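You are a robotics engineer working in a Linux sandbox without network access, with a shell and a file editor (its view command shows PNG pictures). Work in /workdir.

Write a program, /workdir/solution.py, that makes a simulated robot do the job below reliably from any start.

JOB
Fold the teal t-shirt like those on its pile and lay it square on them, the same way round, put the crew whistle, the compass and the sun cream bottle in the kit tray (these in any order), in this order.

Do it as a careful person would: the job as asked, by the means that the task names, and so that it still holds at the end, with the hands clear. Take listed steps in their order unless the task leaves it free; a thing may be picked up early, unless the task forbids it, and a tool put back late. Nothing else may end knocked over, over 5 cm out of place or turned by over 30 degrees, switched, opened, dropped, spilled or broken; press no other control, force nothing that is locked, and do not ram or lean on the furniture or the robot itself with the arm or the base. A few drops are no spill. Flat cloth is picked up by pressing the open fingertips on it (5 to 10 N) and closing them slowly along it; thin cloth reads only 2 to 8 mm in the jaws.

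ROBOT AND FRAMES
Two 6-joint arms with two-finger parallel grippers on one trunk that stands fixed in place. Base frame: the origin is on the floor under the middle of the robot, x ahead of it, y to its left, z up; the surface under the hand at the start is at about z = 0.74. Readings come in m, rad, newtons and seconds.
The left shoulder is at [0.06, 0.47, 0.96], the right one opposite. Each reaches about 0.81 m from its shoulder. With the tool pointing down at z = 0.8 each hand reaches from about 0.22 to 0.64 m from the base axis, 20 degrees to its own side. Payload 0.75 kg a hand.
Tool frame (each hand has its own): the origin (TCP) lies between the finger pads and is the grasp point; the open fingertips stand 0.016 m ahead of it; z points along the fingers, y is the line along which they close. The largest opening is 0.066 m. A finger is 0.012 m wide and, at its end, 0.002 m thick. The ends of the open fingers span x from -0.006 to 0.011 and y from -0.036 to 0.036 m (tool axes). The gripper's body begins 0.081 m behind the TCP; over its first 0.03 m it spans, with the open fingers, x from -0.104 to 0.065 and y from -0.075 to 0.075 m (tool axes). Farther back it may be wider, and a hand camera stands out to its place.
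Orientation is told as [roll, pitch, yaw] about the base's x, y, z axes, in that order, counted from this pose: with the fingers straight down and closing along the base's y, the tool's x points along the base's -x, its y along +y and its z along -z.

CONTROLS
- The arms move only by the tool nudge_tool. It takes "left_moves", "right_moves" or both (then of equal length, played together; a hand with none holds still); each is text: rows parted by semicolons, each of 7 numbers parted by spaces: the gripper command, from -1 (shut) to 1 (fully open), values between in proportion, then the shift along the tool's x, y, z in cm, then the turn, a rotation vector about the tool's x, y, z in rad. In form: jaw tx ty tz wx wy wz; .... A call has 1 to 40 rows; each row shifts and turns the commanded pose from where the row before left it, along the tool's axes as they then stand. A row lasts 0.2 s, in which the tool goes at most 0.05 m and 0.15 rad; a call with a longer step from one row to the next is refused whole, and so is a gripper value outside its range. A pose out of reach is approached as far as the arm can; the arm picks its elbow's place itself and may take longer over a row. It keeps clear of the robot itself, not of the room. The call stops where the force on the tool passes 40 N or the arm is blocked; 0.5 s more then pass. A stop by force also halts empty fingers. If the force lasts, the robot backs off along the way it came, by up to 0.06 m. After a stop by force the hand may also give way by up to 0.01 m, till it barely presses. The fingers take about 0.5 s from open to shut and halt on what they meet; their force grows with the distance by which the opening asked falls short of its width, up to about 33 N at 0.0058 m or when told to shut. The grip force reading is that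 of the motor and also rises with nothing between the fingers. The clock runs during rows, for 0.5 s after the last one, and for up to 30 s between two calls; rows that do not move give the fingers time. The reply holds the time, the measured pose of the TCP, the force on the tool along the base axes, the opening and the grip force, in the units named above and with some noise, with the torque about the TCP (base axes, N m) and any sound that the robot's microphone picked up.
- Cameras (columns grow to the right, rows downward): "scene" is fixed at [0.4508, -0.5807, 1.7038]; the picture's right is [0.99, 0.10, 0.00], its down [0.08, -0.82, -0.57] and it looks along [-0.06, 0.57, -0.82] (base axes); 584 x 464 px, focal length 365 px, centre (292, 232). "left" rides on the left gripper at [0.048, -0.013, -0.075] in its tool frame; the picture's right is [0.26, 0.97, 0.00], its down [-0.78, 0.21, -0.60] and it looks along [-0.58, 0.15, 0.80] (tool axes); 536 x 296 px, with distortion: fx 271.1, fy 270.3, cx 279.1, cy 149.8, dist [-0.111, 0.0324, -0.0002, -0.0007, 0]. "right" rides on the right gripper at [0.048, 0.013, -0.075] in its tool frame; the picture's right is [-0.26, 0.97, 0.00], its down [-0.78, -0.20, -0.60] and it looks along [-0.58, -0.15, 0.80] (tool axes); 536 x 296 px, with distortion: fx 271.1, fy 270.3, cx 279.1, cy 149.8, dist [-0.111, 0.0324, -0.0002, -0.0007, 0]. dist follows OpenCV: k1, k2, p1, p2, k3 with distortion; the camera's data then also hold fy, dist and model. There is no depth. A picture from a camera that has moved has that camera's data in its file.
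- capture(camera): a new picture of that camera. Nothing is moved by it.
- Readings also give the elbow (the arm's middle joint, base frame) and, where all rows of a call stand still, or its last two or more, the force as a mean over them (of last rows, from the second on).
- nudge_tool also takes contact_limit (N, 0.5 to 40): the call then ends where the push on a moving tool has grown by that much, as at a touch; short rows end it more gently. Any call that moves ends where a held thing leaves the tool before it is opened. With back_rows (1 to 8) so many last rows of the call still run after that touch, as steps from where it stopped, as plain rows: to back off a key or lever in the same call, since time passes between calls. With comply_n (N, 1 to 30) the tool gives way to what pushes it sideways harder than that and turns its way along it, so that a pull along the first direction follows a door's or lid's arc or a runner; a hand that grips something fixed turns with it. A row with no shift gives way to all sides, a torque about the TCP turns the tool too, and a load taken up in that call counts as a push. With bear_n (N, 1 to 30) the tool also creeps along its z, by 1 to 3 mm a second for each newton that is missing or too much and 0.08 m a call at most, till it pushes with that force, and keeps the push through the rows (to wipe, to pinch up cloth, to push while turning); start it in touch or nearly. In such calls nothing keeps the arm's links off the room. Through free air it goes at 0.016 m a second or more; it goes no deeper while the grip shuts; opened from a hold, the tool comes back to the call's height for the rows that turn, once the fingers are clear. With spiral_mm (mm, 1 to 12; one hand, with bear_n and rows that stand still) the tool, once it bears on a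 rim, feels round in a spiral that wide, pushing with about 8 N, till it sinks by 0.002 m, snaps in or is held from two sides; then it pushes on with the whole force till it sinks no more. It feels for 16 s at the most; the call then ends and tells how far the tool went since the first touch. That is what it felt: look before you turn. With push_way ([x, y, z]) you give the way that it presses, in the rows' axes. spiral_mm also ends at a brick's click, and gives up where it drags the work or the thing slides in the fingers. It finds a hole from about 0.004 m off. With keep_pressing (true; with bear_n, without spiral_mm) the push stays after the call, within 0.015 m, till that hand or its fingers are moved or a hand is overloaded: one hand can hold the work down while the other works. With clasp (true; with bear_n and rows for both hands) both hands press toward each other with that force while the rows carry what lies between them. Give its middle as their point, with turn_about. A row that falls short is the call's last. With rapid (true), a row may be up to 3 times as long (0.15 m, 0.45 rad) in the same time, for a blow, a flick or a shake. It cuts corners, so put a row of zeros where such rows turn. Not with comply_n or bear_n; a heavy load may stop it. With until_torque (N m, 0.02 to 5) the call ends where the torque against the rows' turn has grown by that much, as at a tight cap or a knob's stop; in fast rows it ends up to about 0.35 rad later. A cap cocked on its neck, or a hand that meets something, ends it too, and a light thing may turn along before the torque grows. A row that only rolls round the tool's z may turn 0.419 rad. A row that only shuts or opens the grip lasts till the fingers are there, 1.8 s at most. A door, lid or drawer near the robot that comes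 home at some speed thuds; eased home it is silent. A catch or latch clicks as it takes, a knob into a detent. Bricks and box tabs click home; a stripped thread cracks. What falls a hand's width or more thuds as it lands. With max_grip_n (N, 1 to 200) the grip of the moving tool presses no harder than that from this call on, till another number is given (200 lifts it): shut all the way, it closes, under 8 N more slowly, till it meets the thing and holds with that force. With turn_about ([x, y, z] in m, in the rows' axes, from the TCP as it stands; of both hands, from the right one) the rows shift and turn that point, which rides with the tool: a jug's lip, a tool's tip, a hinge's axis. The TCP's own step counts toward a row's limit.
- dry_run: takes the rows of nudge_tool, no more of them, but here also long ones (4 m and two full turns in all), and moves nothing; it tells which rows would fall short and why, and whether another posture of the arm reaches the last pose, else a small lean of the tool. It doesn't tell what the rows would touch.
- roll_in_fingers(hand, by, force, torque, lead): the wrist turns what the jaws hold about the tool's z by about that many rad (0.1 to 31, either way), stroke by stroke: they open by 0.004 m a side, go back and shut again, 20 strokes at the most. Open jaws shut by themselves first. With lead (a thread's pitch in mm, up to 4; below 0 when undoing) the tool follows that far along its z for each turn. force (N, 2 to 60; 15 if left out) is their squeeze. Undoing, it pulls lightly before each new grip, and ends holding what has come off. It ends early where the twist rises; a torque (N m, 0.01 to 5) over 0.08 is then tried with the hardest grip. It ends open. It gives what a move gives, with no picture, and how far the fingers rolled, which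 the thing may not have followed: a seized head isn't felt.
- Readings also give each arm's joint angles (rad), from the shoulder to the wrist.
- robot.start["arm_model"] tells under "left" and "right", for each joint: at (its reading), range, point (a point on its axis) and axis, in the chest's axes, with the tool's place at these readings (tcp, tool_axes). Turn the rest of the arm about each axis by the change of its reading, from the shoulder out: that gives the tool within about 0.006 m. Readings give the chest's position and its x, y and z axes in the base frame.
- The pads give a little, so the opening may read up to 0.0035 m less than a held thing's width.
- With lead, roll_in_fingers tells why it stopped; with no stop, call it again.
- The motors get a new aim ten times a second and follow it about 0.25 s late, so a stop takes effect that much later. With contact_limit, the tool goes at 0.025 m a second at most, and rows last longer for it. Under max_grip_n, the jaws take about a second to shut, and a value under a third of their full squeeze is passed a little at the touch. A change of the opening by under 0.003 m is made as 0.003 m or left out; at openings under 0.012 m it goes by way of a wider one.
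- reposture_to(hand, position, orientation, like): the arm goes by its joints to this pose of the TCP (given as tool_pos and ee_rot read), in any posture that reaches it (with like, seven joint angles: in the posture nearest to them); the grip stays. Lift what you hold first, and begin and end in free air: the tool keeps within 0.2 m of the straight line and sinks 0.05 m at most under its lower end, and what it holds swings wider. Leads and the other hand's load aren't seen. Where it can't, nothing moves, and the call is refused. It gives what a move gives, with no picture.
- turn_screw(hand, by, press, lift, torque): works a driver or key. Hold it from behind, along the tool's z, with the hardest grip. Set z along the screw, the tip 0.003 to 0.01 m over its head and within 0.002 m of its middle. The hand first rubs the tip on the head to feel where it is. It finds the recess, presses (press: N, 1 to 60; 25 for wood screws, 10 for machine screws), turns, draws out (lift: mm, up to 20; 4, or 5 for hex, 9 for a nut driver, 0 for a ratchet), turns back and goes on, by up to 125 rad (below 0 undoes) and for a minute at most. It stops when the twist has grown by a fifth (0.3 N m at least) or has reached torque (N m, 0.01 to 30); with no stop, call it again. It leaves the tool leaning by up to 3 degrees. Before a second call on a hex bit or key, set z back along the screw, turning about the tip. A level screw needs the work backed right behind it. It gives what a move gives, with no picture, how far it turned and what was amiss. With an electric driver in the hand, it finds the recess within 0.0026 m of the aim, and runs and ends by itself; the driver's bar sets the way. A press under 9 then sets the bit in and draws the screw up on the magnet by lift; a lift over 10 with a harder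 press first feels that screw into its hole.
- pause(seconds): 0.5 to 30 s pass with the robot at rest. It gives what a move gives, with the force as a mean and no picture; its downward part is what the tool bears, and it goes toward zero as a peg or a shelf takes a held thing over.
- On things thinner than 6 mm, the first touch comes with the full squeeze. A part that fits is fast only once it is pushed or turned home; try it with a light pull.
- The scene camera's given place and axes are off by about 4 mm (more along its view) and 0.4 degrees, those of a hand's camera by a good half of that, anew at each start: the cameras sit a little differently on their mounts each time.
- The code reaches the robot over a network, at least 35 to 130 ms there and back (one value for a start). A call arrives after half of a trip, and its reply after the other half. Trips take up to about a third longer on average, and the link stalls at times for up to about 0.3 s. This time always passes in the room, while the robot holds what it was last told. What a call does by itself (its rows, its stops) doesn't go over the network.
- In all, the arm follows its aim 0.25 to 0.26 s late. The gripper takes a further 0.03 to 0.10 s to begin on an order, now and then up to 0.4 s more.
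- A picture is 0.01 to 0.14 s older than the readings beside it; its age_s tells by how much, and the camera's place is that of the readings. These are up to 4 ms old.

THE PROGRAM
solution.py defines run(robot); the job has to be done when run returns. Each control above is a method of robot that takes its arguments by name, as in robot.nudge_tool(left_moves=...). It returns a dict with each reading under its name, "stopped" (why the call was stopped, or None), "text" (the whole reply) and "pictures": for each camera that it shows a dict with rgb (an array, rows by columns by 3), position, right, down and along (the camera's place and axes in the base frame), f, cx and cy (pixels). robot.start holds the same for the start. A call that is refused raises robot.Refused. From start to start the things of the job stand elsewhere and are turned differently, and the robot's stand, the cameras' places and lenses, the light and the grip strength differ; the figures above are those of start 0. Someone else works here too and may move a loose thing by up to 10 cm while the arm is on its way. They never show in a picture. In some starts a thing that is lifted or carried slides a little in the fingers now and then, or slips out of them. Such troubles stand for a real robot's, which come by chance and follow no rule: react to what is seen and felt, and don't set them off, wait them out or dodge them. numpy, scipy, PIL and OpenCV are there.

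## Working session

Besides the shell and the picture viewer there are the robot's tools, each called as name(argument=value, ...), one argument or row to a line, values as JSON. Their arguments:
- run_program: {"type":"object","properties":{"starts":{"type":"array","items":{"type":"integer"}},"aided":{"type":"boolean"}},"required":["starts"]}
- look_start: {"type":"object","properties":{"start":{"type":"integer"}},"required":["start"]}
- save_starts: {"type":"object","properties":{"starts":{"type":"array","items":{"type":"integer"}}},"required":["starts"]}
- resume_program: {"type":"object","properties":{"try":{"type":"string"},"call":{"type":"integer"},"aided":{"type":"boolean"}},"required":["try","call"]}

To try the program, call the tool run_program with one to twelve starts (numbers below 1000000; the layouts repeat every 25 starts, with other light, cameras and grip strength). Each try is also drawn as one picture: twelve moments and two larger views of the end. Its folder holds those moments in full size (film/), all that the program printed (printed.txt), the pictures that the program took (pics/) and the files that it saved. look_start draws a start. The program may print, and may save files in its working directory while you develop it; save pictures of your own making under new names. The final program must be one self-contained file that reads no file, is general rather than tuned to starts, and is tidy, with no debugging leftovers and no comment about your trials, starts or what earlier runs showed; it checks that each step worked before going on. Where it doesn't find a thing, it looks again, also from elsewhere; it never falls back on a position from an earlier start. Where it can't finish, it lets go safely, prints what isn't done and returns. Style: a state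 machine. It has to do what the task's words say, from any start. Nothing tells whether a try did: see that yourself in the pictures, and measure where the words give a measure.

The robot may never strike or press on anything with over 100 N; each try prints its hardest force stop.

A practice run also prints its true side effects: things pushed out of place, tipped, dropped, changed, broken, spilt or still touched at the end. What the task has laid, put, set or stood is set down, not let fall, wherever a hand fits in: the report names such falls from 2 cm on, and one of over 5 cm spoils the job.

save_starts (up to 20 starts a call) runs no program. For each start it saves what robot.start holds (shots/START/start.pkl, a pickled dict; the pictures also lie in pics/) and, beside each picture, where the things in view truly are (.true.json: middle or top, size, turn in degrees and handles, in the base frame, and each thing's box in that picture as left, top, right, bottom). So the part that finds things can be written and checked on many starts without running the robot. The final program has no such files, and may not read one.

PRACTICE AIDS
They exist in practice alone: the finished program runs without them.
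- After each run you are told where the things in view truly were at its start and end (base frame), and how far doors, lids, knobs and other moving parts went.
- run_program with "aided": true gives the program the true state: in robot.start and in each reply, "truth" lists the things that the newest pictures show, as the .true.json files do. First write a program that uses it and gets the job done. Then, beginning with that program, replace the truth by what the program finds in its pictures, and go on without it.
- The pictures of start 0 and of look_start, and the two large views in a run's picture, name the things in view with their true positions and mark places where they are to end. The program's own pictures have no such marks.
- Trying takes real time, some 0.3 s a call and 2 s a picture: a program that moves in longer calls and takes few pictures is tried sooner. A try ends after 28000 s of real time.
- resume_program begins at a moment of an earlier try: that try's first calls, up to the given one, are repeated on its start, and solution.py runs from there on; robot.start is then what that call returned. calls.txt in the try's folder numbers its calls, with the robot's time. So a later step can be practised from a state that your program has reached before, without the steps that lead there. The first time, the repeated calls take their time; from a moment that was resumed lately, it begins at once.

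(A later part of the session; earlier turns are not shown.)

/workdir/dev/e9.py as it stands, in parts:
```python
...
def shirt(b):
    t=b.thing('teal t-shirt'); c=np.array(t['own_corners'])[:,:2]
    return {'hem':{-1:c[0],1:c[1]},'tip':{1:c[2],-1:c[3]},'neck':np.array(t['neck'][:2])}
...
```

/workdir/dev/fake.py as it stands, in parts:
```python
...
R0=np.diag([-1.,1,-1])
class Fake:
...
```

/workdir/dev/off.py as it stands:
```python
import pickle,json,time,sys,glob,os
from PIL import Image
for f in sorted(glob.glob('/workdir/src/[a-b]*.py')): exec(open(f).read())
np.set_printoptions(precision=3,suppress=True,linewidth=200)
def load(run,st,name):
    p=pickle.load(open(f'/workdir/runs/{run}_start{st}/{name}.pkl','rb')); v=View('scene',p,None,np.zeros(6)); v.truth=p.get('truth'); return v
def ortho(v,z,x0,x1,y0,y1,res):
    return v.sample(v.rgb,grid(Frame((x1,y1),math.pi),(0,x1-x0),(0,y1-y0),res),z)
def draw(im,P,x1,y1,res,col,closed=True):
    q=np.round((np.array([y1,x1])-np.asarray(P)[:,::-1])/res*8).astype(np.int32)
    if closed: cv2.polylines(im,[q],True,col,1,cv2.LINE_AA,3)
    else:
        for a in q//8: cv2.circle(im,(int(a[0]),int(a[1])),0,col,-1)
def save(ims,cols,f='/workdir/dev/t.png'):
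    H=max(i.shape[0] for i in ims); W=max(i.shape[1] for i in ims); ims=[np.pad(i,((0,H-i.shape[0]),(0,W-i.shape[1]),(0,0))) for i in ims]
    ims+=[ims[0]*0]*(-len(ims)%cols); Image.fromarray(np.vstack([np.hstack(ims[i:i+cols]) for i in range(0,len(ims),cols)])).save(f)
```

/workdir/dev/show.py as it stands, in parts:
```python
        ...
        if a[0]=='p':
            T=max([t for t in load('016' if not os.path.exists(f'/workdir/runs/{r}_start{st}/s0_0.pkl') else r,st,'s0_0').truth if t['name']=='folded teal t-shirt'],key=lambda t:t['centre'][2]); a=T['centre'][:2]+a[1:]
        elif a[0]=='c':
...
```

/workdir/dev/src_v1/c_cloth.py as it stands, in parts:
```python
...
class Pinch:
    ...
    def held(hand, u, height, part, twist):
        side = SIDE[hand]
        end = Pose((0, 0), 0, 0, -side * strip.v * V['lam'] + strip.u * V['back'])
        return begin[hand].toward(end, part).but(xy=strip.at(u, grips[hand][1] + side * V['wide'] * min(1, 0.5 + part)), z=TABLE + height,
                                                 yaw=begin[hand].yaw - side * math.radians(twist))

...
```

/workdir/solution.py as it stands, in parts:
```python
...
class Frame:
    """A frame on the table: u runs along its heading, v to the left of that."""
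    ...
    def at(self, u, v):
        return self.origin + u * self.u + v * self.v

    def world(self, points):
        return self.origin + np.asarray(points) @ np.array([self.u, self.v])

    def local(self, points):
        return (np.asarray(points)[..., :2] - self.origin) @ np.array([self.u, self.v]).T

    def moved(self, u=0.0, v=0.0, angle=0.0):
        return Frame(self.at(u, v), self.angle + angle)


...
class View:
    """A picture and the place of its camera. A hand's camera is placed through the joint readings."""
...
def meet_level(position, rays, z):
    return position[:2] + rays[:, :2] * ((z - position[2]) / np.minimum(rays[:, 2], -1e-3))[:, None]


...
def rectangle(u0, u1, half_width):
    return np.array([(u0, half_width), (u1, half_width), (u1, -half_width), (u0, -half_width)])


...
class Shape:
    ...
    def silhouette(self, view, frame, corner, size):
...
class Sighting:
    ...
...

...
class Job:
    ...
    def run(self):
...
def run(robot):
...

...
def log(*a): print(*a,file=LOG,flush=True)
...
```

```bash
    def stack(self):
        draw_onto(self.rig, self.packet, self.pile)
        return self.check_stack

    def check_stack(self):
        self.packet = find_packet(self.rig, self.pile.frame, PILE_TOP + 0.008)
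        corners = self.pile.middle.local(self.packet.frame.world(rectangle(0, self.packet.length, self.packet.width / 2)))
        if np.abs(np.abs(corners) - (PILE_LENGTH / 2, PILE_WIDTH / 2)).max() < 0.03:
            del self.undone['shirt']
        else:
            self.undone['shirt'] = 'the t-shirt is not square on its pile'
        return self.find_thing

    def find_thing(self):
        thing = self.to_pack[0]
        self.seen = self.survey.locate(thing)
        if self.rig.nearer_hand(self.seen.frame.origin) == self.tray_hand() or self.near_relay():
            self.tray = self.survey.locate(TRAY)
            if inside_tray(self.seen, self.tray):
                return self.next_thing
        return self.pick_up

    def tray_hand(self):
        return self.rig.nearer_hand((self.survey.seen.get(TRAY) or self.survey.locate(TRAY)).frame.origin)

    def near_relay(self):
        return self.rig.arms[self.tray_hand()].radius(self.seen.frame.origin) < 0.64

    def obstacles(self):
        """What a carried thing has to clear: each one's distance from a point, and its height."""
        others = self.survey.others(self.to_pack[0])
        return [(other.distance, other.shape.height) for other in others] + [(self.pile.distance, PILE_TOP + 0.035 - TABLE)]

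    def pick_up(self):
        thing = self.to_pack[0]
        self.hand = self.tray_hand() if self.near_relay() else self.rig.nearer_hand(self.seen.frame.origin)
        self.tilt = pick_up(self.rig, self.hand, thing, self.seen, self.survey.others(thing))
        return self.put_in_tray if self.hand == self.tray_hand() else self.pass_on

    def pass_on(self):
        thing, arm = self.to_pack[0], self.rig.arms[self.hand]
        poses = [grip_pose(self.seen.shape, RELAY, yaw, self.tilt, 0.0) for yaw in turns_of(0.0, math.pi / 8)]
        end = easiest(self.rig, self.hand, poses, lambda pose: 0.1 * abs(pose.yaw - arm.goal.yaw))
        via = np.array([np.clip(arm.goal.xy[0], 0.45, 0.58), arm.side * 0.1])
        carry(self.rig, self.hand, thing, [via], end, self.obstacles())
        self.survey.seen[thing] = self.seen.at(RELAY)
        return self.find_thing

    def put_in_tray(self):
        thing, arm = self.to_pack[0], self.rig.arms[self.hand]
        poses = slot_poses(thing, self.seen, arm.goal.yaw, self.tilt, self.tray)
        end = easiest(self.rig, self.hand, poses, lambda pose: 0.1 * abs(pose.yaw - arm.goal.yaw))
        carry(self.rig, self.hand, thing, [], end, self.obstacles())
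        self.survey.seen[thing] = self.seen.at(end.xy)
        return self.next_thing

    def next_thing(self):
        self.to_pack.pop(0)
        return self.find_thing if self.to_pack else self.check_tray

    def check_tray(self):
        self.tray = self.survey.locate(TRAY)
        for thing in KIT:
            seen = self.survey.latest[thing]
            if not (seen and inside_tray(seen, self.tray)):
                self.to_pack.append(thing)
            else:
                self.undone.pop(thing, None)
        return self.find_thing if self.to_pack else None


def run(robot):
    Job(robot).run()
E
python - <<'E'
s=open('/workdir/src/f_kit.py').read()
s=s.replace('''        self.rig, self.seen = rig, {}
''','''        self.rig, self.seen, self.latest = rig, {}, {}
''').replace('''        found = {thing: find_thing(view, thing) for thing in (TRAY,) + KIT}
        for thing, seen in found.items():''','''        self.latest = {thing: find_thing(view, thing) for thing in (TRAY,) + KIT}
        for thing, seen in self.latest.items():''').replace("        return found\n","        return self.latest\n")
s=s.replace('''def pick_up(rig, thing, seen, obstacles):
    """Grips the thing after a last look at it. Gives the hand and how far its fingers are tilted against the thing."""
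    hand, shape = rig.nearer_hand(seen.frame.origin), seen.shape
    arm, gap = rig.arms[hand], min(OPEN, shape.width + 0.024)
''','''def pick_up(rig, hand, thing, seen, obstacles):
    """Grips the thing after a last look at it. Gives how far the fingers are tilted against the thing."""
    arm, shape = rig.arms[hand], seen.shape
    gap = min(OPEN, shape.width + 0.024)
''').replace("    return hand, math.atan2(arm.axes[2, 0], -arm.axes[2, 2])","    return math.atan2(-arm.axes[2, 0], -arm.axes[2, 2])")
open('/workdir/src/f_kit.py','w').write(s)
s=open('/workdir/src/e_things.py').read()
s=s.replace('''    def distance(self, xy):
        return -cv2''','''    def at(self, xy):
        return Sighting(Frame(xy, self.frame.angle), self.shape, self.fit, self.in_view)

    def distance(self, xy):
        return -cv2''')
open('/workdir/src/e_things.py','w').write(s)
E
cat > dev/shim.py <<'E'

# ================= dev shim
import os, re, time, pickle, traceback, sys as _sys
from PIL import Image
np.set_printoptions(precision=3, suppress=True, linewidth=200)
LOG=open('log.txt','w'); T0=time.time()
def log(*a): print(*a,file=LOG,flush=True)
_print=print
def print(*a,**k):
    _print(*a,**k)
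    if not k: _print('SAID',*a,file=LOG,flush=True)
START=int(re.findall(r'start(\d+)',os.getcwd())[-1]) if 'start' in os.getcwd() else 0
_move,_look,_take,_init,_correct,_clears=Rig.move,Rig.look,Rig.take,Rig.__init__,Rig.correct,Rig.clears_body
class G: n=0; truth=None; rig=None; state=''
def init(s,robot):
    if 'arm_model' not in robot.start: robot.start['arm_model']=pickle.load(open('/workdir/shots/0/start.pkl','rb'))['arm_model']
    _init(s,robot); G.truth=robot.start.get('truth'); G.rig=s
def take(s,reply):
    G.n+=1
    for l in reply['text'].split('\n'):
        if any(w in l for w in ('short','sound','heard','reach','body','thud')): log('      !',l[:230])
    if reply.get('stopped'): log('      ! STOP',reply['stopped'][:150])
    return _take(s,reply)
def move(s,paths,*a,**k):
    f=_sys._getframe(1)
    try: return _move(s,paths,*a,**k)
    finally:
        for h in paths:
            A=s.arms[h]
            log(f"{f.f_code.co_name[:10]:10s} c{G.n} t={s.reply['time']:.0f}/{time.time()-T0:.0f} {h[0]} {np.round(A.tip,3)} e={np.round((A.tip-paths[h][-1].point)*1000)} yaw={A.goal.yaw:.1f} tilt={math.degrees(math.acos(min(1,-A.axes[2,2]))):.0f} F={np.round(A.force)} gap={A.gap}")
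def clears(s,hand,pose):
    ok=_clears(s,hand,pose); G.n+=1
    if not ok: log('   body',pose.point,round(pose.yaw,2),pose.lean)
    return ok
def thing(name):
    c=[t for t in G.truth or [] if t['name']==name and 'centre' in t]
    return max(c,key=lambda t:t['centre'][2]) if c else None
def look(s,camera,name=None):
    out=s.robot.capture(camera=camera); G.n+=1; v=View(camera,out['pictures'][camera],s.arms.get(camera),s.errors[camera]); name=name or f'{G.state}_{camera[0]}'
    k=0
    while os.path.exists(f'{name}{k}.pkl'): k+=1
    name=f'{name}{k}'; p=dict(out['pictures'][camera]); p.update(position=v.position,right=v.axes[:,0],down=v.axes[:,1],along=v.axes[:,2],truth=out.get('truth'))
    pickle.dump(p,open(name+'.pkl','wb')); v.name=name; log('   pic',name,'c%d'%G.n)
    if out.get('truth'): G.truth=out['truth']
    return v
def correct(s,errors):
    pickle.dump(errors,open('errors.pkl','wb')); _correct(s,errors)
Rig.move,Rig.look,Rig.take,Rig.__init__,Rig.correct,Rig.clears_body=move,look,take,init,correct,clears
def spy(name,show):
    f=globals()[name]
    def g(*a,**k):
        r=f(*a,**k); t=show(r,*a)
        if t is not None: log('  ',name,t)
        return r
    globals()[name]=g
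fr=lambda f:'(%.3f,%.3f,%.2f)'%(*f.origin,f.angle)
spy('press_and_close',lambda r,rig,p:'PINCH %s %s'%(G.state,{h[0]:rig.arms[h].gap for h in p}))
spy('measure_packet',lambda r,v,g,z:'%s %s L=%.3f W=%.3f rel %s %.2f'%(v.name,fr(r.frame),r.length,r.width,g.local(r.frame.origin),wrap(r.frame.angle-g.angle)) if r else 'NONE')
spy('find_thing',lambda r,v,t:'%s %s %s shape%d fit=%.2f view=%.2f'%(v.name,t.name[:7],fr(r.frame),t.shapes.index(r.shape),r.fit,r.in_view) if r else None)
spy('calibrate',lambda r,*a:'%s %s'%(fr(r[0]),{k:round(float(v),2) for k,v in r[2].items()}))
spy('pick_up',lambda r,rig,h,t,*a:'PICK %s tilt %.2f gap %s'%(t.name,r,rig.arms[h].gap))
def wrap_state(n):
    f=getattr(Job,n)
    def g(self):
        G.state=n; log('STATE',n,'c%d'%G.n)
        pickle.dump({k:(vars(v) if isinstance(v,Frame) else (vars(v.frame),v.length,v.width)) for k,v in vars(self).items() if isinstance(v,(Frame,Packet))},open(n+'_state.pk','wb'))
        r=f(self)
        if n=='check_stack': log('STACK',np.round(self.pile.middle.local(self.packet.frame.world(rectangle(0,self.packet.length,self.packet.width/2)))*1000).astype(int).tolist())
        return r
    g.__name__=n; setattr(Job,n,g)
for n in 'find_shirt fold_hem fold_sleeves check_sleeves fold_in_half check_packet swing stack check_stack find_thing pick_up pass_on put_in_tray check_tray'.split():
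    if hasattr(Job,n): wrap_state(n)
E
cat > dev/full.py <<'E'
VARIANTS={}
globals().update(VARIANTS.get(START,{}))
E
cat > build.sh <<'E'
cd /workdir
if [ "$1" = final ]; then cat src/[a-g]_*.py > solution.py; else cat src/[a-g]_*.py dev/shim.py dev/$1.py dev/tail.py > solution.py; fi
E
bash build.sh full; cat dev/fake.py
```

```text
"""kinematic stand-in: checks row limits and counts time"""
import pickle, sys, os, json, numpy as np, importlib.util
from scipy.spatial.transform import Rotation as Rot
R0=np.diag([-1.,1,-1])
class Fake:
    class Refused(Exception): pass
    def __init__(s,n):
        s.start=pickle.load(open(f'/workdir/shots/{n}/start.pkl','rb')); s.start['truth']=json.load(open(f'/workdir/shots/{n}/pics/000_scene.true.json'))['things']
        s.st=dict(s.start); s.calls=0
    def nudge_tool(s,**kw):
        s.calls+=1; n=set()
        for h in ('left','right'):
            if h+'_moves' not in kw: continue
            p=np.array(s.st[h+'_tool_pos']); R=Rot.from_euler('xyz',s.st[h+'_ee_rot']).as_matrix()@R0
            rows=kw[h+'_moves'].split(';'); n.add(len(rows)); assert 1<=len(rows)<=40
            for r in rows:
                v=np.array(r.split(),float); assert abs(v[0])<=1 and np.linalg.norm(v[1:4])<=5 and np.linalg.norm(v[4:])<=0.15,(r,)
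                p=p+R@v[1:4]/100; R=R@Rot.from_rotvec(v[4:]).as_matrix()
                s.st[h+'_tool_pos']=list(p); s.st[h+'_ee_rot']=list(Rot.from_matrix(R@R0.T).as_euler('xyz')); s.st[h+'_finger_gap']=max(0.004,(v[0]+1)*0.033); s.joints(h); s.st[h+'_force']=[0,0,20.0 if p[2]<0.765 else 0]
        assert len(n)==1
        s.st["stopped"]=None; s.st["time"]+=0.2*n.pop()+0.6; s.st['pictures']={}
        return dict(s.st)
    def reposture_to(s,hand,position,orientation,like=None):
        s.st[hand+'_tool_pos']=list(position); s.st[hand+'_ee_rot']=list(orientation); s.joints(hand); return dict(s.st)
    def joints(s,h):
        from kin import Kin
        k=Kin(s.start['arm_model'][h],np.array(s.start['chest position'])); q=np.array(s.st[h+'_joint angles'])
        q[k.k]=k.ik(np.array(s.st[h+'_tool_pos']),Rot.from_euler('xyz',s.st[h+'_ee_rot']).as_matrix()@R0,q[k.k]); s.st[h+'_joint angles']=list(q)
        if abs(q[6])>3.03 or abs(q[4])>3.03 or q[5]>2.19 or q[1]>1.215 or q[3]<0.04 or q[5]<0.15: print('JOINT LIMIT',h,np.round(q,2),'call',s.calls)
    def dry_run(s,**k): return {'text':'ok'}
    def capture(s,camera):
        s.calls+=1
        return dict(truth=s.st['truth'],text='',pictures={camera:s.start['pictures'][camera]})
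if __name__=='__main__':
    n=int(sys.argv[1]); d=f'/tmp/fake_start{n}'; os.makedirs(d,exist_ok=True); os.chdir(d)
    sp=importlib.util.spec_from_file_location('sol','/workdir/solution.py'); m=importlib.util.module_from_spec(sp); sp.loader.exec_module(m)
    f=Fake(n); m.run(f); print('time',f.st['time'],'calls',f.calls)
```

```bash
cd /workdir && cat > dev/fake2.py <<'E'
"""fake2.py start [slip] [move]: stand-in with painted pictures"""
import sys; sys.path.insert(0,'/workdir/dev')
from fake import *
import cv2, math
class Fake2(Fake):
    def setup(s,m,n,opts):
        s.m=m; s.opts=opts; T={}
        for cam in ('left','right','scene'):
            for t in json.load(open(f'/workdir/shots/{n}/pics/000_{cam}.true.json'))['things']:
                if 'centre' in t and (t['name'] not in T or t['centre'][2]>=T[t['name']]['centre'][2]): T[t['name']]=t
        F=lambda k,d=0: m.Frame(T[k]['centre'][:2],math.radians(T[k]['yaw']+d))
        s.items={m.TRAY:F('kit tray',90),m.WHISTLE:F('crew whistle'),m.COMPASS:F('compass'),m.BOTTLE:F('sun cream bottle')}
        s.pile=F('folded teal t-shirt',90) if 'folded teal t-shirt' in T else m.Frame((0.35,-0.4),0.0)
        s.shirt=m.Frame(np.mean(T['teal t-shirt']['own_corners'][:2],0)[:2],0); s.cloth=s.shirt.world(m.OUTLINE); s.cz=0.743; s.held={}; s.mount={}
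        for h in m.HANDS:
            p=s.start['pictures'][h]; P,R=s.pose(h); s.mount[h]=(R.T@(np.array(p['position'])-P),[R.T@np.array(p[k]) for k in ('right','down','along')])
    def pose(s,h): return np.array(s.st[h+'_tool_pos']),Rot.from_euler('xyz',s.st[h+'_ee_rot']).as_matrix()@R0
    def nudge_tool(s,**kw):
        m=s.m; out=Fake.nudge_tool(s,**kw)
        for h in m.HANDS:
            if h+'_moves' not in kw: continue
            P,R=s.pose(h); yaw=-math.atan2(R[0,1],R[1,1]); shut=s.st[h+'_finger_gap']<0.005
            if h in s.held:
                t,l,a=s.held[h]; f=m.Frame(P[:2],yaw); s.items[t]=m.Frame(f.at(*l),yaw+a)
                if not shut: del s.held[h]; print('  set',t.name,np.round(s.items[m.TRAY].local(s.items[t].origin),3),'z',round(P[2]-0.756,3))
                elif 'slip' in s.opts and P[2]>0.79: s.opts.remove('slip'); del s.held[h]; s.st[h+'_finger_gap']=0.0; s.items[t]=s.items[t].moved(0.1,0.05); out=dict(s.st,stopped='slipped')
            elif shut and m.G.state=='pick_up':
                s.st[h+'_finger_gap']=0.0
                for t in m.KIT:
                    if np.linalg.norm(s.items[t].origin-P[:2])<0.015: s.held[h]=(t,m.Frame(P[:2],yaw).local(s.items[t].origin),s.items[t].angle-yaw)
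            if h in s.held: s.st[h+'_finger_gap']=s.held[h][0].shapes[0].width
            out[h+'_finger_gap']=s.st[h+'_finger_gap']
        st=m.G.state; y=s.shirt.origin[1]; R=m.rectangle(0,0.22,0.094)
        if st=='pick_up' and 'move' in s.opts: s.opts.remove('move'); s.items[m.COMPASS]=s.items[m.COMPASS].moved(0.06,0.05)
        if st=='fold_hem': s.cloth=m.Frame((0.187,y),0).world(m.OUTLINE)
        if st=='check_sleeves': s.cloth=m.Frame((0.187,y),0).world(np.vstack([[(0,0.09)],m.SHOULDERS,[(0,-0.09)]]))
        if st=='fold_in_half': s.cloth=m.Frame((0.49,y),3.1).world(R); s.cz=0.752
        if st=='swing': s.cloth=m.Frame((0.25,y),s.pile.angle).world(R)
        if st=='stack': s.cloth=s.pile.moved(-0.11).world(R); s.cz=0.79
        return out
    def capture(s,camera):
        m=s.m; s.calls+=1; p=dict(s.start['pictures'][camera])
        if camera!='scene':
            P,R=s.pose(camera); p['position']=P+R@s.mount[camera][0]
            for k,a in zip(('right','down','along'),s.mount[camera][1]): p[k]=R@a
        v=m.View('scene',p,None,np.zeros(6)); H,W=v.rgb.shape[:2]; im=np.full((H,W,3),(200,180,145),np.uint8)
        rays=v.rays(np.dstack(np.meshgrid(np.arange(W),np.arange(H))))@v.axes.T
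        for poly,z in ((s.pile.world(m.rectangle(-0.1145,0.105,0.0945)),0.775),(s.cloth,s.cz)):
            top=np.zeros((1200,1600),np.uint8); cv2.fillPoly(top,[np.round((poly+(0,0.8))[:,::-1]*1000).astype(np.int32)],1)
            q=((m.meet_level(v.position,rays,z)+(0,0.8))*1000).reshape(H,W,2).astype(np.float32); im[cv2.remap(top,q[...,1],q[...,0],0)>0]=(35,110,120)
        for t,c in ((m.TRAY,(190,186,180)),(m.WHISTLE,(60,150,60)),(m.COMPASS,(170,50,40)),(m.BOTTLE,(200,150,30))):
            if (np.r_[s.items[t].origin,0.75]-v.position)@v.axes[:,2]>0.1: im[t.shapes[0].silhouette(v,s.items[t],np.zeros(2),(W,H))]=c
        p['rgb']=cv2.GaussianBlur(im,(0,0),0.7); return dict(text='',pictures={camera:p})
n=int(sys.argv[1]); d=f'/tmp/fake_start{n}'; os.system(f'rm -rf {d}'); os.makedirs(d); os.chdir(d)
sp=importlib.util.spec_from_file_location('sol','/workdir/solution.py'); m=importlib.util.module_from_spec(sp); sp.loader.exec_module(m)
f=Fake2(n); f.setup(m,n,sys.argv[2:]); m.run(f); print('time',round(f.st['time']),'calls',f.calls); os.system('grep -A25 CRASH log.txt | tail -8')
E
time python dev/fake2.py 1 2>&1 | tail -22 | cut -c1-150
```

```text
  set compass [0.017 0.022] z 0.008
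  set whistle [ 0.013 -0.043] z 0.011
  set sun cream bottle [ 0.072 -0.348] z 0.034
  set sun cream bottle [-0.04   0.002] z 0.039
The job is done.
time 240 calls 143
real	0m6.653s
user	0m10.540s
sys	0m0.216s
```

```bash
cd /workdir && for s in 4 10 14 19 20 22 23; do python dev/fake2.py $s slip move 2>&1 | grep -v "^  set" | cut -c1-90 | uniq -w 18 | tr '\n' '|'; echo; done
```

```text
pick_up: the compass is no longer where it was|put_in_tray: a move was stopped: slipped|The job is done.|time 290 calls 177|
pick_up: the compass is no longer where it was|put_in_tray: a move was stopped: slipped|The job is done.|time 283 calls 170|
pick_up: the compass is no longer where it was|put_in_tray: a move was stopped: slipped|The job is done.|time 296 calls 177|
pick_up: the compass is no longer where it was|put_in_tray: a move was stopped: slipped|pick_up: the fingers missed the compass|The job is done.|time 286 calls 184|
pick_up: the compass is no longer where it was|put_in_tray: a move was stopped: slipped|The job is done.|time 276 calls 175|
pick_up: the compass is no longer where it was|put_in_tray: a move was stopped: slipped|The job is done.|time 281 calls 171|
pick_up: the compass is no longer where it was|put_in_tray: a move was stopped: slipped|The job is done.|time 276 calls 175|
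```

run_program(
  starts=[100,101,102,104,108,110,118,119,120,123],
  aided=true,
)

```text
start 100: the program ran to its end; ended at 677 s after 419 calls; force stops 0; side effects: none; picture: runs/030_start100/film.png
truly, at the start (base frame, m): teal t-shirt middle [0.461, 0.05, 0.742], its own corners (two of the hem, then the upper outer ends) [[0.229, -0.117, 0.742], [0.23, 0.216, 0.742], [0.576, 0.302, 0.743], [0.576, -0.203, 0.743]], the middle of its top edge [0.664, 0.05, 0.742], 100% lying open; crew whistle middle [0.371, 0.589, 0.75], turned -113.0 degrees; kit tray top [0.376, 0.354, 0.744], turned -97.0 degrees; compass middle [0.272, 0.612, 0.749], turned 41.0 degrees; sun cream bottle middle [0.575, -0.424, 0.783], turned 8.0 degrees; kit tray middle [0.376, 0.354, 0.757], turned -97.0 degrees; folded teal t-shirt middle [0.389, -0.347, 0.771], turned -77.0 degrees; folded teal t-shirt middle [0.387, -0.338, 0.75], turned -79.0 degrees
truly, at the end (base frame, m): teal t-shirt middle [0.398, -0.345, 0.794], its own corners (two of the hem, then the upper outer ends) [[0.48, -0.303, 0.792], [0.48, -0.366, 0.795], [0.455, -0.353, 0.792], [0.411, -0.348, 0.786]], the middle of its top edge [0.506, -0.344, 0.78], 28% lying open; crew whistle middle [0.39, 0.327, 0.754], turned 175.0 degrees; kit tray top [0.373, 0.362, 0.744], turned -94.0 degrees; compass middle [0.396, 0.391, 0.753], turned 126.0 degrees; sun cream bottle middle [0.337, 0.367, 0.787], turned -5.0 degrees; folded teal t-shirt middle [0.389, -0.349, 0.771], turned -77.0 degrees; kit tray middle [0.373, 0.362, 0.757], turned -94.0 degrees; folded teal t-shirt middle [0.387, -0.338, 0.75], turned -79.0 degrees
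pick_up: the fingers missed the whistle
find_thing: the sun cream bottle is not to be seen
find_thing: the compass is not to be seen
find_thing: the compass is not to be seen
find_thing: the compass is not to be seen
find_thing: the compass is not to be seen
find_thing: the compass is not to be seen
find_thing: the compass is not to be seen
find_thing: the compass is not to be seen
Giving up at the step find_thing
Not done: the compass is not in the kit tray; the sun cream bottle is not in the kit tray

start 101: the program ran to its end; ended at 513 s after 371 calls; force stops 0; side effects: none; picture: runs/030_start101/film.png
truly, at the start (base frame, m): teal t-shirt middle [0.461, 0.05, 0.742], its own corners (two of the hem, then the upper outer ends) [[0.23, -0.117, 0.742], [0.23, 0.216, 0.742], [0.576, 0.302, 0.743], [0.576, -0.202, 0.743]], the middle of its top edge [0.664, 0.05, 0.742], 100% lying open; crew whistle middle [0.236, 0.548, 0.75], turned -21.0 degrees; kit tray top [0.318, 0.34, 0.744], turned -88.0 degrees; compass middle [0.388, 0.487, 0.749], turned 152.0 degrees; sun cream bottle middle [0.611, -0.25, 0.783], turned -87.0 degrees; kit tray middle [0.318, 0.34, 0.757], turned -88.0 degrees; folded teal t-shirt middle [0.338, -0.302, 0.771], turned -91.0 degrees; folded teal t-shirt middle [0.336, -0.3, 0.75], turned -94.0 degrees
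truly, at the end (base frame, m): teal t-shirt middle [0.335, -0.298, 0.794], its own corners (two of the hem, then the upper outer ends) [[0.418, -0.272, 0.793], [0.407, -0.328, 0.794], [0.377, -0.277, 0.789], [0.344, -0.329, 0.795]], the middle of its top edge [0.445, -0.315, 0.783], 28% lying open; kit tray top [0.318, 0.34, 0.744], turned -88.0 degrees; compass middle [0.364, 0.356, 0.753], turned 63.0 degrees; sun cream bottle middle [0.281, 0.336, 0.787], turned 4.0 degrees; kit tray middle [0.318, 0.34, 0.757], turned -88.0 degrees; folded teal t-shirt middle [0.338, -0.302, 0.771], turned -91.0 degrees; folded teal t-shirt middle [0.336, -0.3, 0.75], turned -94.0 degrees
find_thing: the sun cream bottle is not to be seen
find_thing: the sun cream bottle is not to be seen
find_thing: the sun cream bottle is not to be seen
find_thing: the sun cream bottle is not to be seen
find_thing: the sun cream bottle is not to be seen
find_thing: the sun cream bottle is not to be seen
Giving up at the step find_thing
Not done: the sun cream bottle is not in the kit tray

start 102: the program ran to its end; ended at 517 s after 350 calls; force stops 0; side effects: none; picture: runs/030_start102/film.png
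truly, at the start (base frame, m): teal t-shirt middle [0.461, 0.05, 0.742], its own corners (two of the hem, then the upper outer ends) [[0.229, -0.117, 0.742], [0.23, 0.216, 0.742], [0.576, 0.302, 0.743], [0.576, -0.203, 0.743]], the middle of its top edge [0.664, 0.05, 0.742], 100% lying open; crew whistle middle [0.455, 0.477, 0.75], turned 179.0 degrees; kit tray top [0.309, 0.404, 0.744], turned -83.0 degrees; compass middle [0.462, 0.535, 0.749], turned -172.0 degrees; sun cream bottle middle [0.626, -0.336, 0.783], turned 150.0 degrees; kit tray middle [0.309, 0.404, 0.757], turned -83.0 degrees; folded teal t-shirt middle [0.367, -0.329, 0.771], turned -104.0 degrees; folded teal t-shirt middle [0.365, -0.327, 0.75], turned -107.0 degrees
truly, at the end (base frame, m): teal t-shirt middle [0.354, -0.338, 0.795], its own corners (two of the hem, then the upper outer ends) [[0.443, -0.334, 0.791], [0.424, -0.38, 0.791], [0.394, -0.344, 0.787], [0.373, -0.385, 0.795]], the middle of its top edge [0.459, -0.379, 0.783], 28% lying open; crew whistle middle [0.332, 0.372, 0.754], turned -172.0 degrees; kit tray top [0.311, 0.405, 0.744], turned -83.0 degrees; compass middle [0.332, 0.436, 0.753], turned 148.0 degrees; sun cream bottle middle [0.272, 0.4, 0.787], turned -175.0 degrees; kit tray middle [0.311, 0.405, 0.757], turned -83.0 degrees; folded teal t-shirt middle [0.367, -0.33, 0.771], turned -104.0 degrees; folded teal t-shirt middle [0.365, -0.327, 0.75], turned -107.0 degrees
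find_thing: the sun cream bottle is not to be seen
find_thing: the sun cream bottle is not to be seen
find_thing: the sun cream bottle is not to be seen
find_thing: the sun cream bottle is not to be seen
find_thing: the sun cream bottle is not to be seen
find_thing: the sun cream bottle is not to be seen
Giving up at the step find_thing
Not done: the sun cream bottle is not in the kit tray

start 104: the program ran to its end; ended at 319 s after 207 calls; force stops 0; side effects: none; picture: runs/030_start104/film.png
truly, at the start (base frame, m): teal t-shirt middle [0.461, 0.05, 0.742], its own corners (two of the hem, then the upper outer ends) [[0.23, -0.117, 0.742], [0.23, 0.216, 0.742], [0.576, 0.302, 0.743], [0.576, -0.202, 0.743]], the middle of its top edge [0.664, 0.05, 0.742], 100% lying open; crew whistle middle [0.496, 0.569, 0.75], turned -150.0 degrees; kit tray top [0.394, 0.371, 0.744], turned -74.0 degrees; compass middle [0.238, 0.449, 0.749], turned 18.0 degrees; sun cream bottle middle [0.566, -0.258, 0.783], turned 113.0 degrees; kit tray middle [0.394, 0.371, 0.757], turned -74.0 degrees; folded teal t-shirt middle [0.353, -0.288, 0.771], turned -89.0 degrees; folded teal t-shirt middle [0.351, -0.285, 0.75], turned -91.0 degrees
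truly, at the end (base frame, m): teal t-shirt middle [0.347, -0.298, 0.794], its own corners (two of the hem, then the upper outer ends) [[0.439, -0.276, 0.791], [0.427, -0.338, 0.79], [0.387, -0.291, 0.793], [0.363, -0.339, 0.795]], the middle of its top edge [0.455, -0.307, 0.784], 27% lying open; crew whistle middle [0.422, 0.34, 0.754], turned -165.0 degrees; kit tray top [0.394, 0.371, 0.744], turned -74.0 degrees; compass middle [0.412, 0.403, 0.753], turned -58.0 degrees; sun cream bottle middle [0.358, 0.356, 0.787], turned -164.0 degrees; kit tray middle [0.394, 0.371, 0.757], turned -74.0 degrees; folded teal t-shirt middle [0.344, -0.298, 0.771], turned -91.0 degrees; folded teal t-shirt middle [0.348, -0.289, 0.75], turned -92.0 degrees
pick_up: the fingers missed the whistle
Giving up at the step find_thing
Not done: the sun cream bottle is not in the kit tray

start 108: the program ran to its end; ended at 337 s after 212 calls; force stops 0; side effects: none; picture: runs/030_start108/film.png
truly, at the start (base frame, m): teal t-shirt middle [0.461, 0.05, 0.742], its own corners (two of the hem, then the upper outer ends) [[0.23, -0.117, 0.742], [0.23, 0.216, 0.742], [0.576, 0.302, 0.743], [0.576, -0.202, 0.743]], the middle of its top edge [0.664, 0.05, 0.742], 100% lying open; crew whistle middle [0.321, 0.481, 0.75], turned -80.0 degrees; kit tray top [0.388, 0.345, 0.744], turned -89.0 degrees; compass middle [0.257, 0.536, 0.749], turned 58.0 degrees; sun cream bottle middle [0.593, -0.311, 0.783], turned 176.0 degrees; kit tray middle [0.388, 0.345, 0.757], turned -89.0 degrees; folded teal t-shirt middle [0.401, -0.34, 0.771], turned -100.0 degrees; folded teal t-shirt middle [0.399, -0.341, 0.75], turned -103.0 degrees
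truly, at the end (base frame, m): teal t-shirt middle [0.393, -0.35, 0.794], its own corners (two of the hem, then the upper outer ends) [[0.484, -0.338, 0.792], [0.461, -0.389, 0.79], [0.437, -0.317, 0.797], [0.41, -0.41, 0.794]], the middle of its top edge [0.506, -0.368, 0.783], 28% lying open; crew whistle middle [0.418, 0.313, 0.754], turned -1.0 degrees; kit tray top [0.387, 0.351, 0.744], turned -88.0 degrees; compass middle [0.412, 0.38, 0.753], turned -33.0 degrees; sun cream bottle middle [0.348, 0.347, 0.787], turned 180.0 degrees; kit tray middle [0.387, 0.351, 0.757], turned -88.0 degrees; folded teal t-shirt middle [0.401, -0.341, 0.771], turned -100.0 degrees; folded teal t-shirt middle [0.399, -0.341, 0.75], turned -103.0 degrees
Giving up at the step find_thing
Not done: the sun cream bottle is not in the kit tray

start 110: the program ran to its end; ended at 272 s after 155 calls; force stops 0; side effects: none; picture: runs/030_start110/film.png
truly, at the start (base frame, m): teal t-shirt middle [0.411, 0.05, 0.742], its own corners (two of the hem, then the upper outer ends) [[0.179, -0.117, 0.742], [0.18, 0.216, 0.742], [0.526, 0.302, 0.743], [0.526, -0.203, 0.743]], the middle of its top edge [0.614, 0.05, 0.742], 100% lying open; crew whistle middle [0.306, 0.505, 0.75], turned -61.0 degrees; kit tray top [0.274, 0.337, 0.744], turned -87.0 degrees; compass middle [0.448, 0.361, 0.749], turned -50.0 degrees; sun cream bottle middle [0.591, -0.23, 0.783], turned 27.0 degrees; kit tray middle [0.274, 0.337, 0.757], turned -87.0 degrees; folded teal t-shirt middle [0.313, -0.321, 0.771], turned -74.0 degrees; folded teal t-shirt middle [0.312, -0.314, 0.75], turned -76.0 degrees
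truly, at the end (base frame, m): teal t-shirt middle [0.315, -0.322, 0.794], its own corners (two of the hem, then the upper outer ends) [[0.388, -0.268, 0.791], [0.4, -0.336, 0.79], [0.337, -0.28, 0.792], [0.352, -0.365, 0.796]], the middle of its top edge [0.419, -0.299, 0.783], 27% lying open; crew whistle middle [0.3, 0.298, 0.754], turned 1.0 degrees; kit tray top [0.274, 0.337, 0.744], turned -87.0 degrees; compass middle [0.294, 0.365, 0.753], turned 34.0 degrees; sun cream bottle middle [0.234, 0.334, 0.787], turned 1.0 degrees; folded teal t-shirt middle [0.314, -0.323, 0.771], turned -74.0 degrees; kit tray middle [0.274, 0.337, 0.757], turned -87.0 degrees; folded teal t-shirt middle [0.312, -0.314, 0.75], turned -76.0 degrees
The job is done.

start 118: the program ran to its end; ended at 298 s after 193 calls; force stops 0; side effects: none; picture: runs/030_start118/film.png
truly, at the start (base frame, m): teal t-shirt middle [0.411, 0.0, 0.742], its own corners (two of the hem, then the upper outer ends) [[0.179, -0.167, 0.742], [0.18, 0.166, 0.742], [0.526, 0.252, 0.743], [0.526, -0.253, 0.743]], the middle of its top edge [0.614, 0.0, 0.742], 100% lying open; crew whistle middle [0.587, 0.302, 0.75], turned 105.0 degrees; kit tray top [0.313, 0.385, 0.744], turned -81.0 degrees; compass middle [0.325, 0.589, 0.749], turned 21.0 degrees; sun cream bottle middle [0.534, -0.298, 0.783], turned -43.0 degrees; kit tray middle [0.313, 0.385, 0.757], turned -81.0 degrees; folded teal t-shirt middle [0.305, -0.382, 0.771], turned -89.0 degrees; folded teal t-shirt middle [0.303, -0.38, 0.75], turned -92.0 degrees
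truly, at the end (base frame, m): teal t-shirt middle [0.313, -0.388, 0.795], its own corners (two of the hem, then the upper outer ends) [[0.385, -0.354, 0.791], [0.392, -0.4, 0.791], [0.359, -0.405, 0.791], [0.343, -0.43, 0.795]], the middle of its top edge [0.423, -0.388, 0.778], 27% lying open; crew whistle middle [0.34, 0.345, 0.754], turned -173.0 degrees; kit tray top [0.314, 0.383, 0.744], turned -82.0 degrees; compass middle [0.337, 0.412, 0.753], turned -59.0 degrees; sun cream bottle middle [0.279, 0.369, 0.787], turned 9.0 degrees; folded teal t-shirt middle [0.305, -0.384, 0.771], turned -90.0 degrees; kit tray middle [0.314, 0.383, 0.757], turned -82.0 degrees; folded teal t-shirt middle [0.303, -0.38, 0.75], turned -92.0 degrees
Giving up at the step find_thing
Not done: the sun cream bottle is not in the kit tray

start 119: the program ran to its end; ended at 290 s after 183 calls; force stops 0; side effects: none; picture: runs/030_start119/film.png
truly, at the start (base frame, m): teal t-shirt middle [0.461, 0.05, 0.742], its own corners (two of the hem, then the upper outer ends) [[0.229, -0.117, 0.742], [0.23, 0.216, 0.742], [0.576, 0.302, 0.743], [0.576, -0.203, 0.743]], the middle of its top edge [0.664, 0.05, 0.742], 100% lying open; crew whistle middle [0.378, 0.521, 0.75], turned -171.0 degrees; kit tray top [0.339, 0.381, 0.744], turned -110.0 degrees; compass middle [0.302, 0.588, 0.749], turned -1.0 degrees; sun cream bottle middle [0.699, -0.309, 0.783], turned -34.0 degrees; kit tray middle [0.339, 0.381, 0.757], turned -110.0 degrees; folded teal t-shirt middle [0.402, -0.342, 0.771], turned -106.0 degrees; folded teal t-shirt middle [0.401, -0.339, 0.75], turned -109.0 degrees
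truly, at the end (base frame, m): teal t-shirt middle [0.394, -0.355, 0.794], its own corners (two of the hem, then the upper outer ends) [[0.486, -0.365, 0.792], [0.456, -0.424, 0.789], [0.455, -0.341, 0.791], [0.407, -0.381, 0.791]], the middle of its top edge [0.492, -0.401, 0.783], 27% lying open; crew whistle middle [0.346, 0.344, 0.754], turned 156.0 degrees; kit tray top [0.339, 0.381, 0.744], turned -110.0 degrees; compass middle [0.365, 0.407, 0.753], turned 69.0 degrees; sun cream bottle middle [0.699, -0.309, 0.783], turned -34.0 degrees; kit tray middle [0.339, 0.381, 0.757], turned -110.0 degrees; folded teal t-shirt middle [0.402, -0.342, 0.771], turned -106.0 degrees; folded teal t-shirt middle [0.401, -0.339, 0.75], turned -109.0 degrees
pick_up: the sun cream bottle is no longer where it was
pick_up: the sun cream bottle is no longer where it was
pick_up: the sun cream bottle is no longer where it was
pick_up: the sun cream bottle is no longer where it was
pick_up: the sun cream bottle is no longer where it was
pick_up: the sun cream bottle is no longer where it was
pick_up: the sun cream bottle is no longer where it was
pick_up: the sun cream bottle is no longer where it was
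Giving up at the step find_thing
Not done: the compass is not in the kit tray; the whistle is not in the kit tray; the sun cream bottle is not in the kit tray

start 120: the program ran to its end; ended at 333 s after 220 calls; force stops 0; side effects: none; picture: runs/030_start120/film.png
truly, at the start (base frame, m): teal t-shirt middle [0.461, -0.05, 0.742], its own corners (two of the hem, then the upper outer ends) [[0.229, -0.217, 0.742], [0.23, 0.116, 0.742], [0.576, 0.202, 0.743], [0.576, -0.303, 0.743]], the middle of its top edge [0.664, -0.05, 0.742], 100% lying open; crew whistle middle [0.281, 0.403, 0.75], turned 14.0 degrees; kit tray top [0.525, 0.41, 0.744], turned 168.0 degrees; compass middle [0.383, 0.48, 0.749], turned 83.0 degrees; sun cream bottle middle [0.638, -0.316, 0.783], turned 172.0 degrees; kit tray middle [0.525, 0.41, 0.757], turned 168.0 degrees
truly, at the end (base frame, m): teal t-shirt middle [0.409, -0.44, 0.794], its own corners (two of the hem, then the upper outer ends) [[0.494, -0.415, 0.791], [0.495, -0.465, 0.796], [0.456, -0.411, 0.791], [0.414, -0.449, 0.791]], the middle of its top edge [0.52, -0.459, 0.788], 28% lying open; crew whistle middle [0.54, 0.374, 0.754], turned -14.0 degrees; kit tray top [0.525, 0.41, 0.744], turned 168.0 degrees; compass middle [0.552, 0.436, 0.753], turned 157.0 degrees; sun cream bottle middle [0.483, 0.422, 0.787], turned 165.0 degrees; folded teal t-shirt middle [0.416, -0.45, 0.771], turned -92.0 degrees; folded teal t-shirt middle [0.414, -0.442, 0.75], turned -96.0 degrees; kit tray middle [0.525, 0.41, 0.757], turned 168.0 degrees
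Giving up at the step find_thing
Not done: the sun cream bottle is not in the kit tray

start 123: the program ran to its end; ended at 354 s after 234 calls; force stops 0; side effects: none; picture: runs/030_start123/film.png
truly, at the start (base frame, m): teal t-shirt middle [0.461, 0.05, 0.742], its own corners (two of the hem, then the upper outer ends) [[0.23, -0.117, 0.742], [0.23, 0.216, 0.742], [0.576, 0.302, 0.743], [0.576, -0.202, 0.743]], the middle of its top edge [0.664, 0.05, 0.742], 100% lying open; crew whistle middle [0.407, 0.545, 0.75], turned 62.0 degrees; kit tray top [0.547, 0.456, 0.744], turned -11.0 degrees; compass middle [0.262, 0.3, 0.749], turned -105.0 degrees; sun cream bottle middle [0.513, -0.271, 0.783], turned -86.0 degrees; kit tray middle [0.547, 0.456, 0.757], turned -11.0 degrees; folded teal t-shirt middle [0.331, -0.296, 0.771], turned -90.0 degrees; folded teal t-shirt middle [0.33, -0.293, 0.75], turned -93.0 degrees
truly, at the end (base frame, m): teal t-shirt middle [0.328, -0.302, 0.795], its own corners (two of the hem, then the upper outer ends) [[0.406, -0.273, 0.791], [0.404, -0.323, 0.791], [0.372, -0.315, 0.787], [0.361, -0.346, 0.797]], the middle of its top edge [0.442, -0.306, 0.783], 28% lying open; crew whistle middle [0.573, 0.413, 0.754], turned -7.0 degrees; kit tray top [0.548, 0.456, 0.744], turned -11.0 degrees; compass middle [0.58, 0.48, 0.753], turned -25.0 degrees; sun cream bottle middle [0.517, 0.462, 0.787], turned -10.0 degrees; folded teal t-shirt middle [0.332, -0.304, 0.771], turned -89.0 degrees; kit tray middle [0.548, 0.456, 0.757], turned -11.0 degrees
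Giving up at the step find_thing
Not done: the compass is not in the kit tray; the sun cream bottle is not in the kit tray
```

```bash
cd /workdir; sed -i "s/load('016' if not os.path.exists(f'\/workdir\/runs\/{r}_start{st}\/s0_0.pkl') else r,st,'s0_0').truth if/json.load(open(f'\/workdir\/shots\/{int(st)%25}\/pics\/000_right.true.json'))['things']+json.load(open(f'\/workdir\/shots\/{int(st)%25}\/pics\/000_scene.true.json'))['things'] if/" dev/show.py; sed -i "s/t\['name'\]=='folded teal t-shirt'\],key/t['name']=='folded teal t-shirt' and 'centre' in t] or [dict(centre=[0.305,-0.382,0] if int(st)%25==18 else [0.416,-0.439,0],yaw=-89 if int(st)%25==18 else -93)],key/" dev/show.py; S=100,101,102,104,108,110,118,119,120,123; N=270 python dev/show.py 030 $S 5 check_stack_r0:p:0.155:0.79; for s in $(echo $S | tr , ' '); do echo "$s $(grep STACK runs/030_start$s/log.txt | cut -c7-) $(grep 'measure_packet' runs/030_start$s/log.txt | awk '{print $4,$5,$NF}' | sed -n '1p;3p;$p' | tr '\n' '|' | sed 's/[LW]=0//g')"; done
```

```text
100 [[-110, 106], [126, 108], [127, -98], [-108, -99]] .226 .182 -0.02|.218 .183 0.05|.235 .206 0.01|
101 [[-100, 111], [128, 84], [104, -113], [-124, -85]] .228 .192 -0.05|.221 .178 0.03|.229 .198 -0.12|
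102 [[-116, 83], [108, 92], [116, -107], [-108, -116]] .209 .191 -0.05|.221 .188 0.02|.224 .199 0.04|
104 [[-105, 99], [126, 85], [113, -114], [-117, -99]] .227 .196 -0.00|.221 .181 0.05|.231 .199 -0.06|
108 [[-117, 81], [113, 91], [122, -100], [-108, -111]] .229 .185 -0.04|.226 .180 0.04|.230 .192 0.05|
110 [[-92, 114], [132, 86], [107, -113], [-117, -85]] .230 .189 -0.04|.217 .185 0.02|.226 .201 -0.13|
118 [[-112, 87], [120, 98], [129, -97], [-103, -108]] .204 .189 -0.03|.221 .178 0.15|.233 .195 0.05|
119 [[-114, 81], [108, 90], [117, -99], [-106, -109]] .228 .180 0.07|.218 .181 0.13|.223 .189 0.04|
120 [[-110, 93], [115, 93], [115, -100], [-110, -100]] .228 .182 0.00|.221 .177 -0.01|.225 .193 0.00|
123 [[-114, 88], [114, 97], [122, -101], [-107, -110]] .234 .195 -0.05|.221 .178 0.03|.228 .198 0.04|
```

View /workdir/dev/t.png

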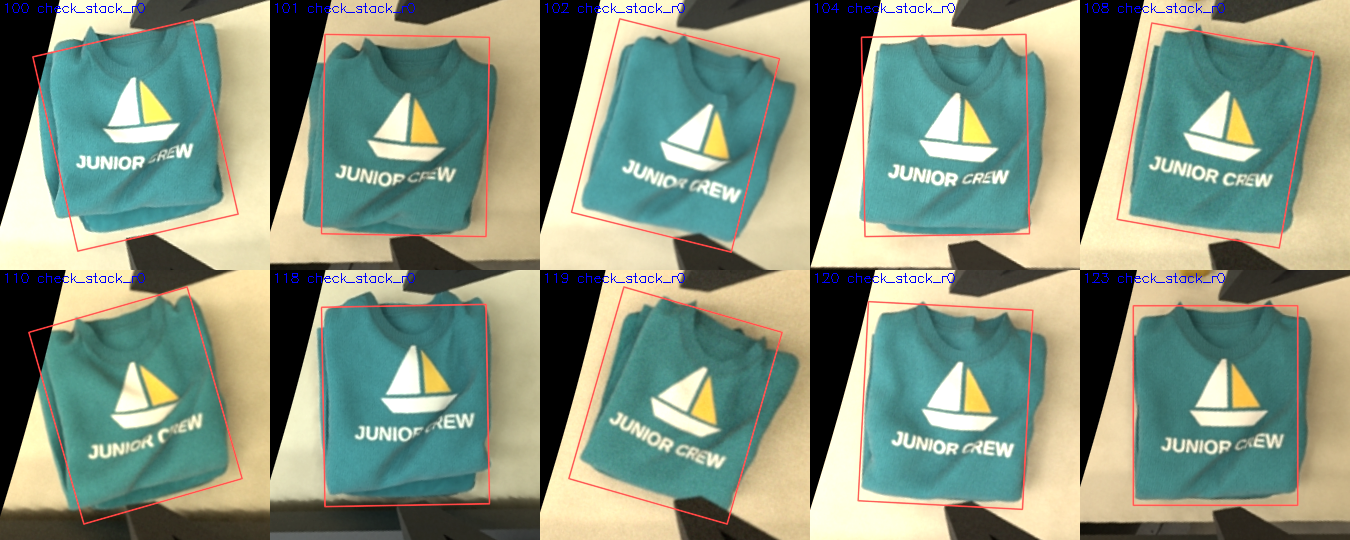

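```bash
cd /workdir && grep -A7 "STATE check_tray" runs/030_start104/log.txt | grep "find_thing\|pic" | head -6| cut -c1-120; grep "bottle\|sun cr" runs/030_start119/log.txt | head -5 | cut -c1-120; N=340 python dev/show.py 030 100,101,104,123 4 check_tray_l0 find_thing_l0;  cp dev/t.png dev/t1.png; N=340 python dev/show.py 030 119 4 find_thing_r0 pick_up_r0 find_thing_r1 pick_up_r1; python -c "
from PIL import Image; import numpy as np
Image.fromarray(np.vstack([np.array(Image.open(f)) for f in ('dev/t1.png','dev/t.png')])).save('dev/t.png')"
```

```text
   pic check_tray_l0 c162
   find_thing check_tray_l0 kit tra (0.400,0.366,0.26) shape0 fit=0.89 view=1.00
   find_thing check_tray_l0 compass (0.414,0.403,0.00) shape0 fit=0.95 view=1.00
   find_thing check_tray_l0 whistle (0.441,0.343,3.40) shape0 fit=0.84 view=1.00
STATE find_thing c162
   pic check_tray_l1 c170
   find_thing find_shirt_s0 sun cre (0.697,-0.323,1.66) shape1 fit=0.90 view=1.00
   find_thing find_thing_r0 sun cre (0.702,-0.310,2.53) shape0 fit=0.91 view=1.00
SAID pick_up: the sun cream bottle is no longer where it was
   find_thing find_thing_r1 sun cre (0.703,-0.310,2.44) shape0 fit=0.92 view=1.00
SAID pick_up: the sun cream bottle is no longer where it was
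```

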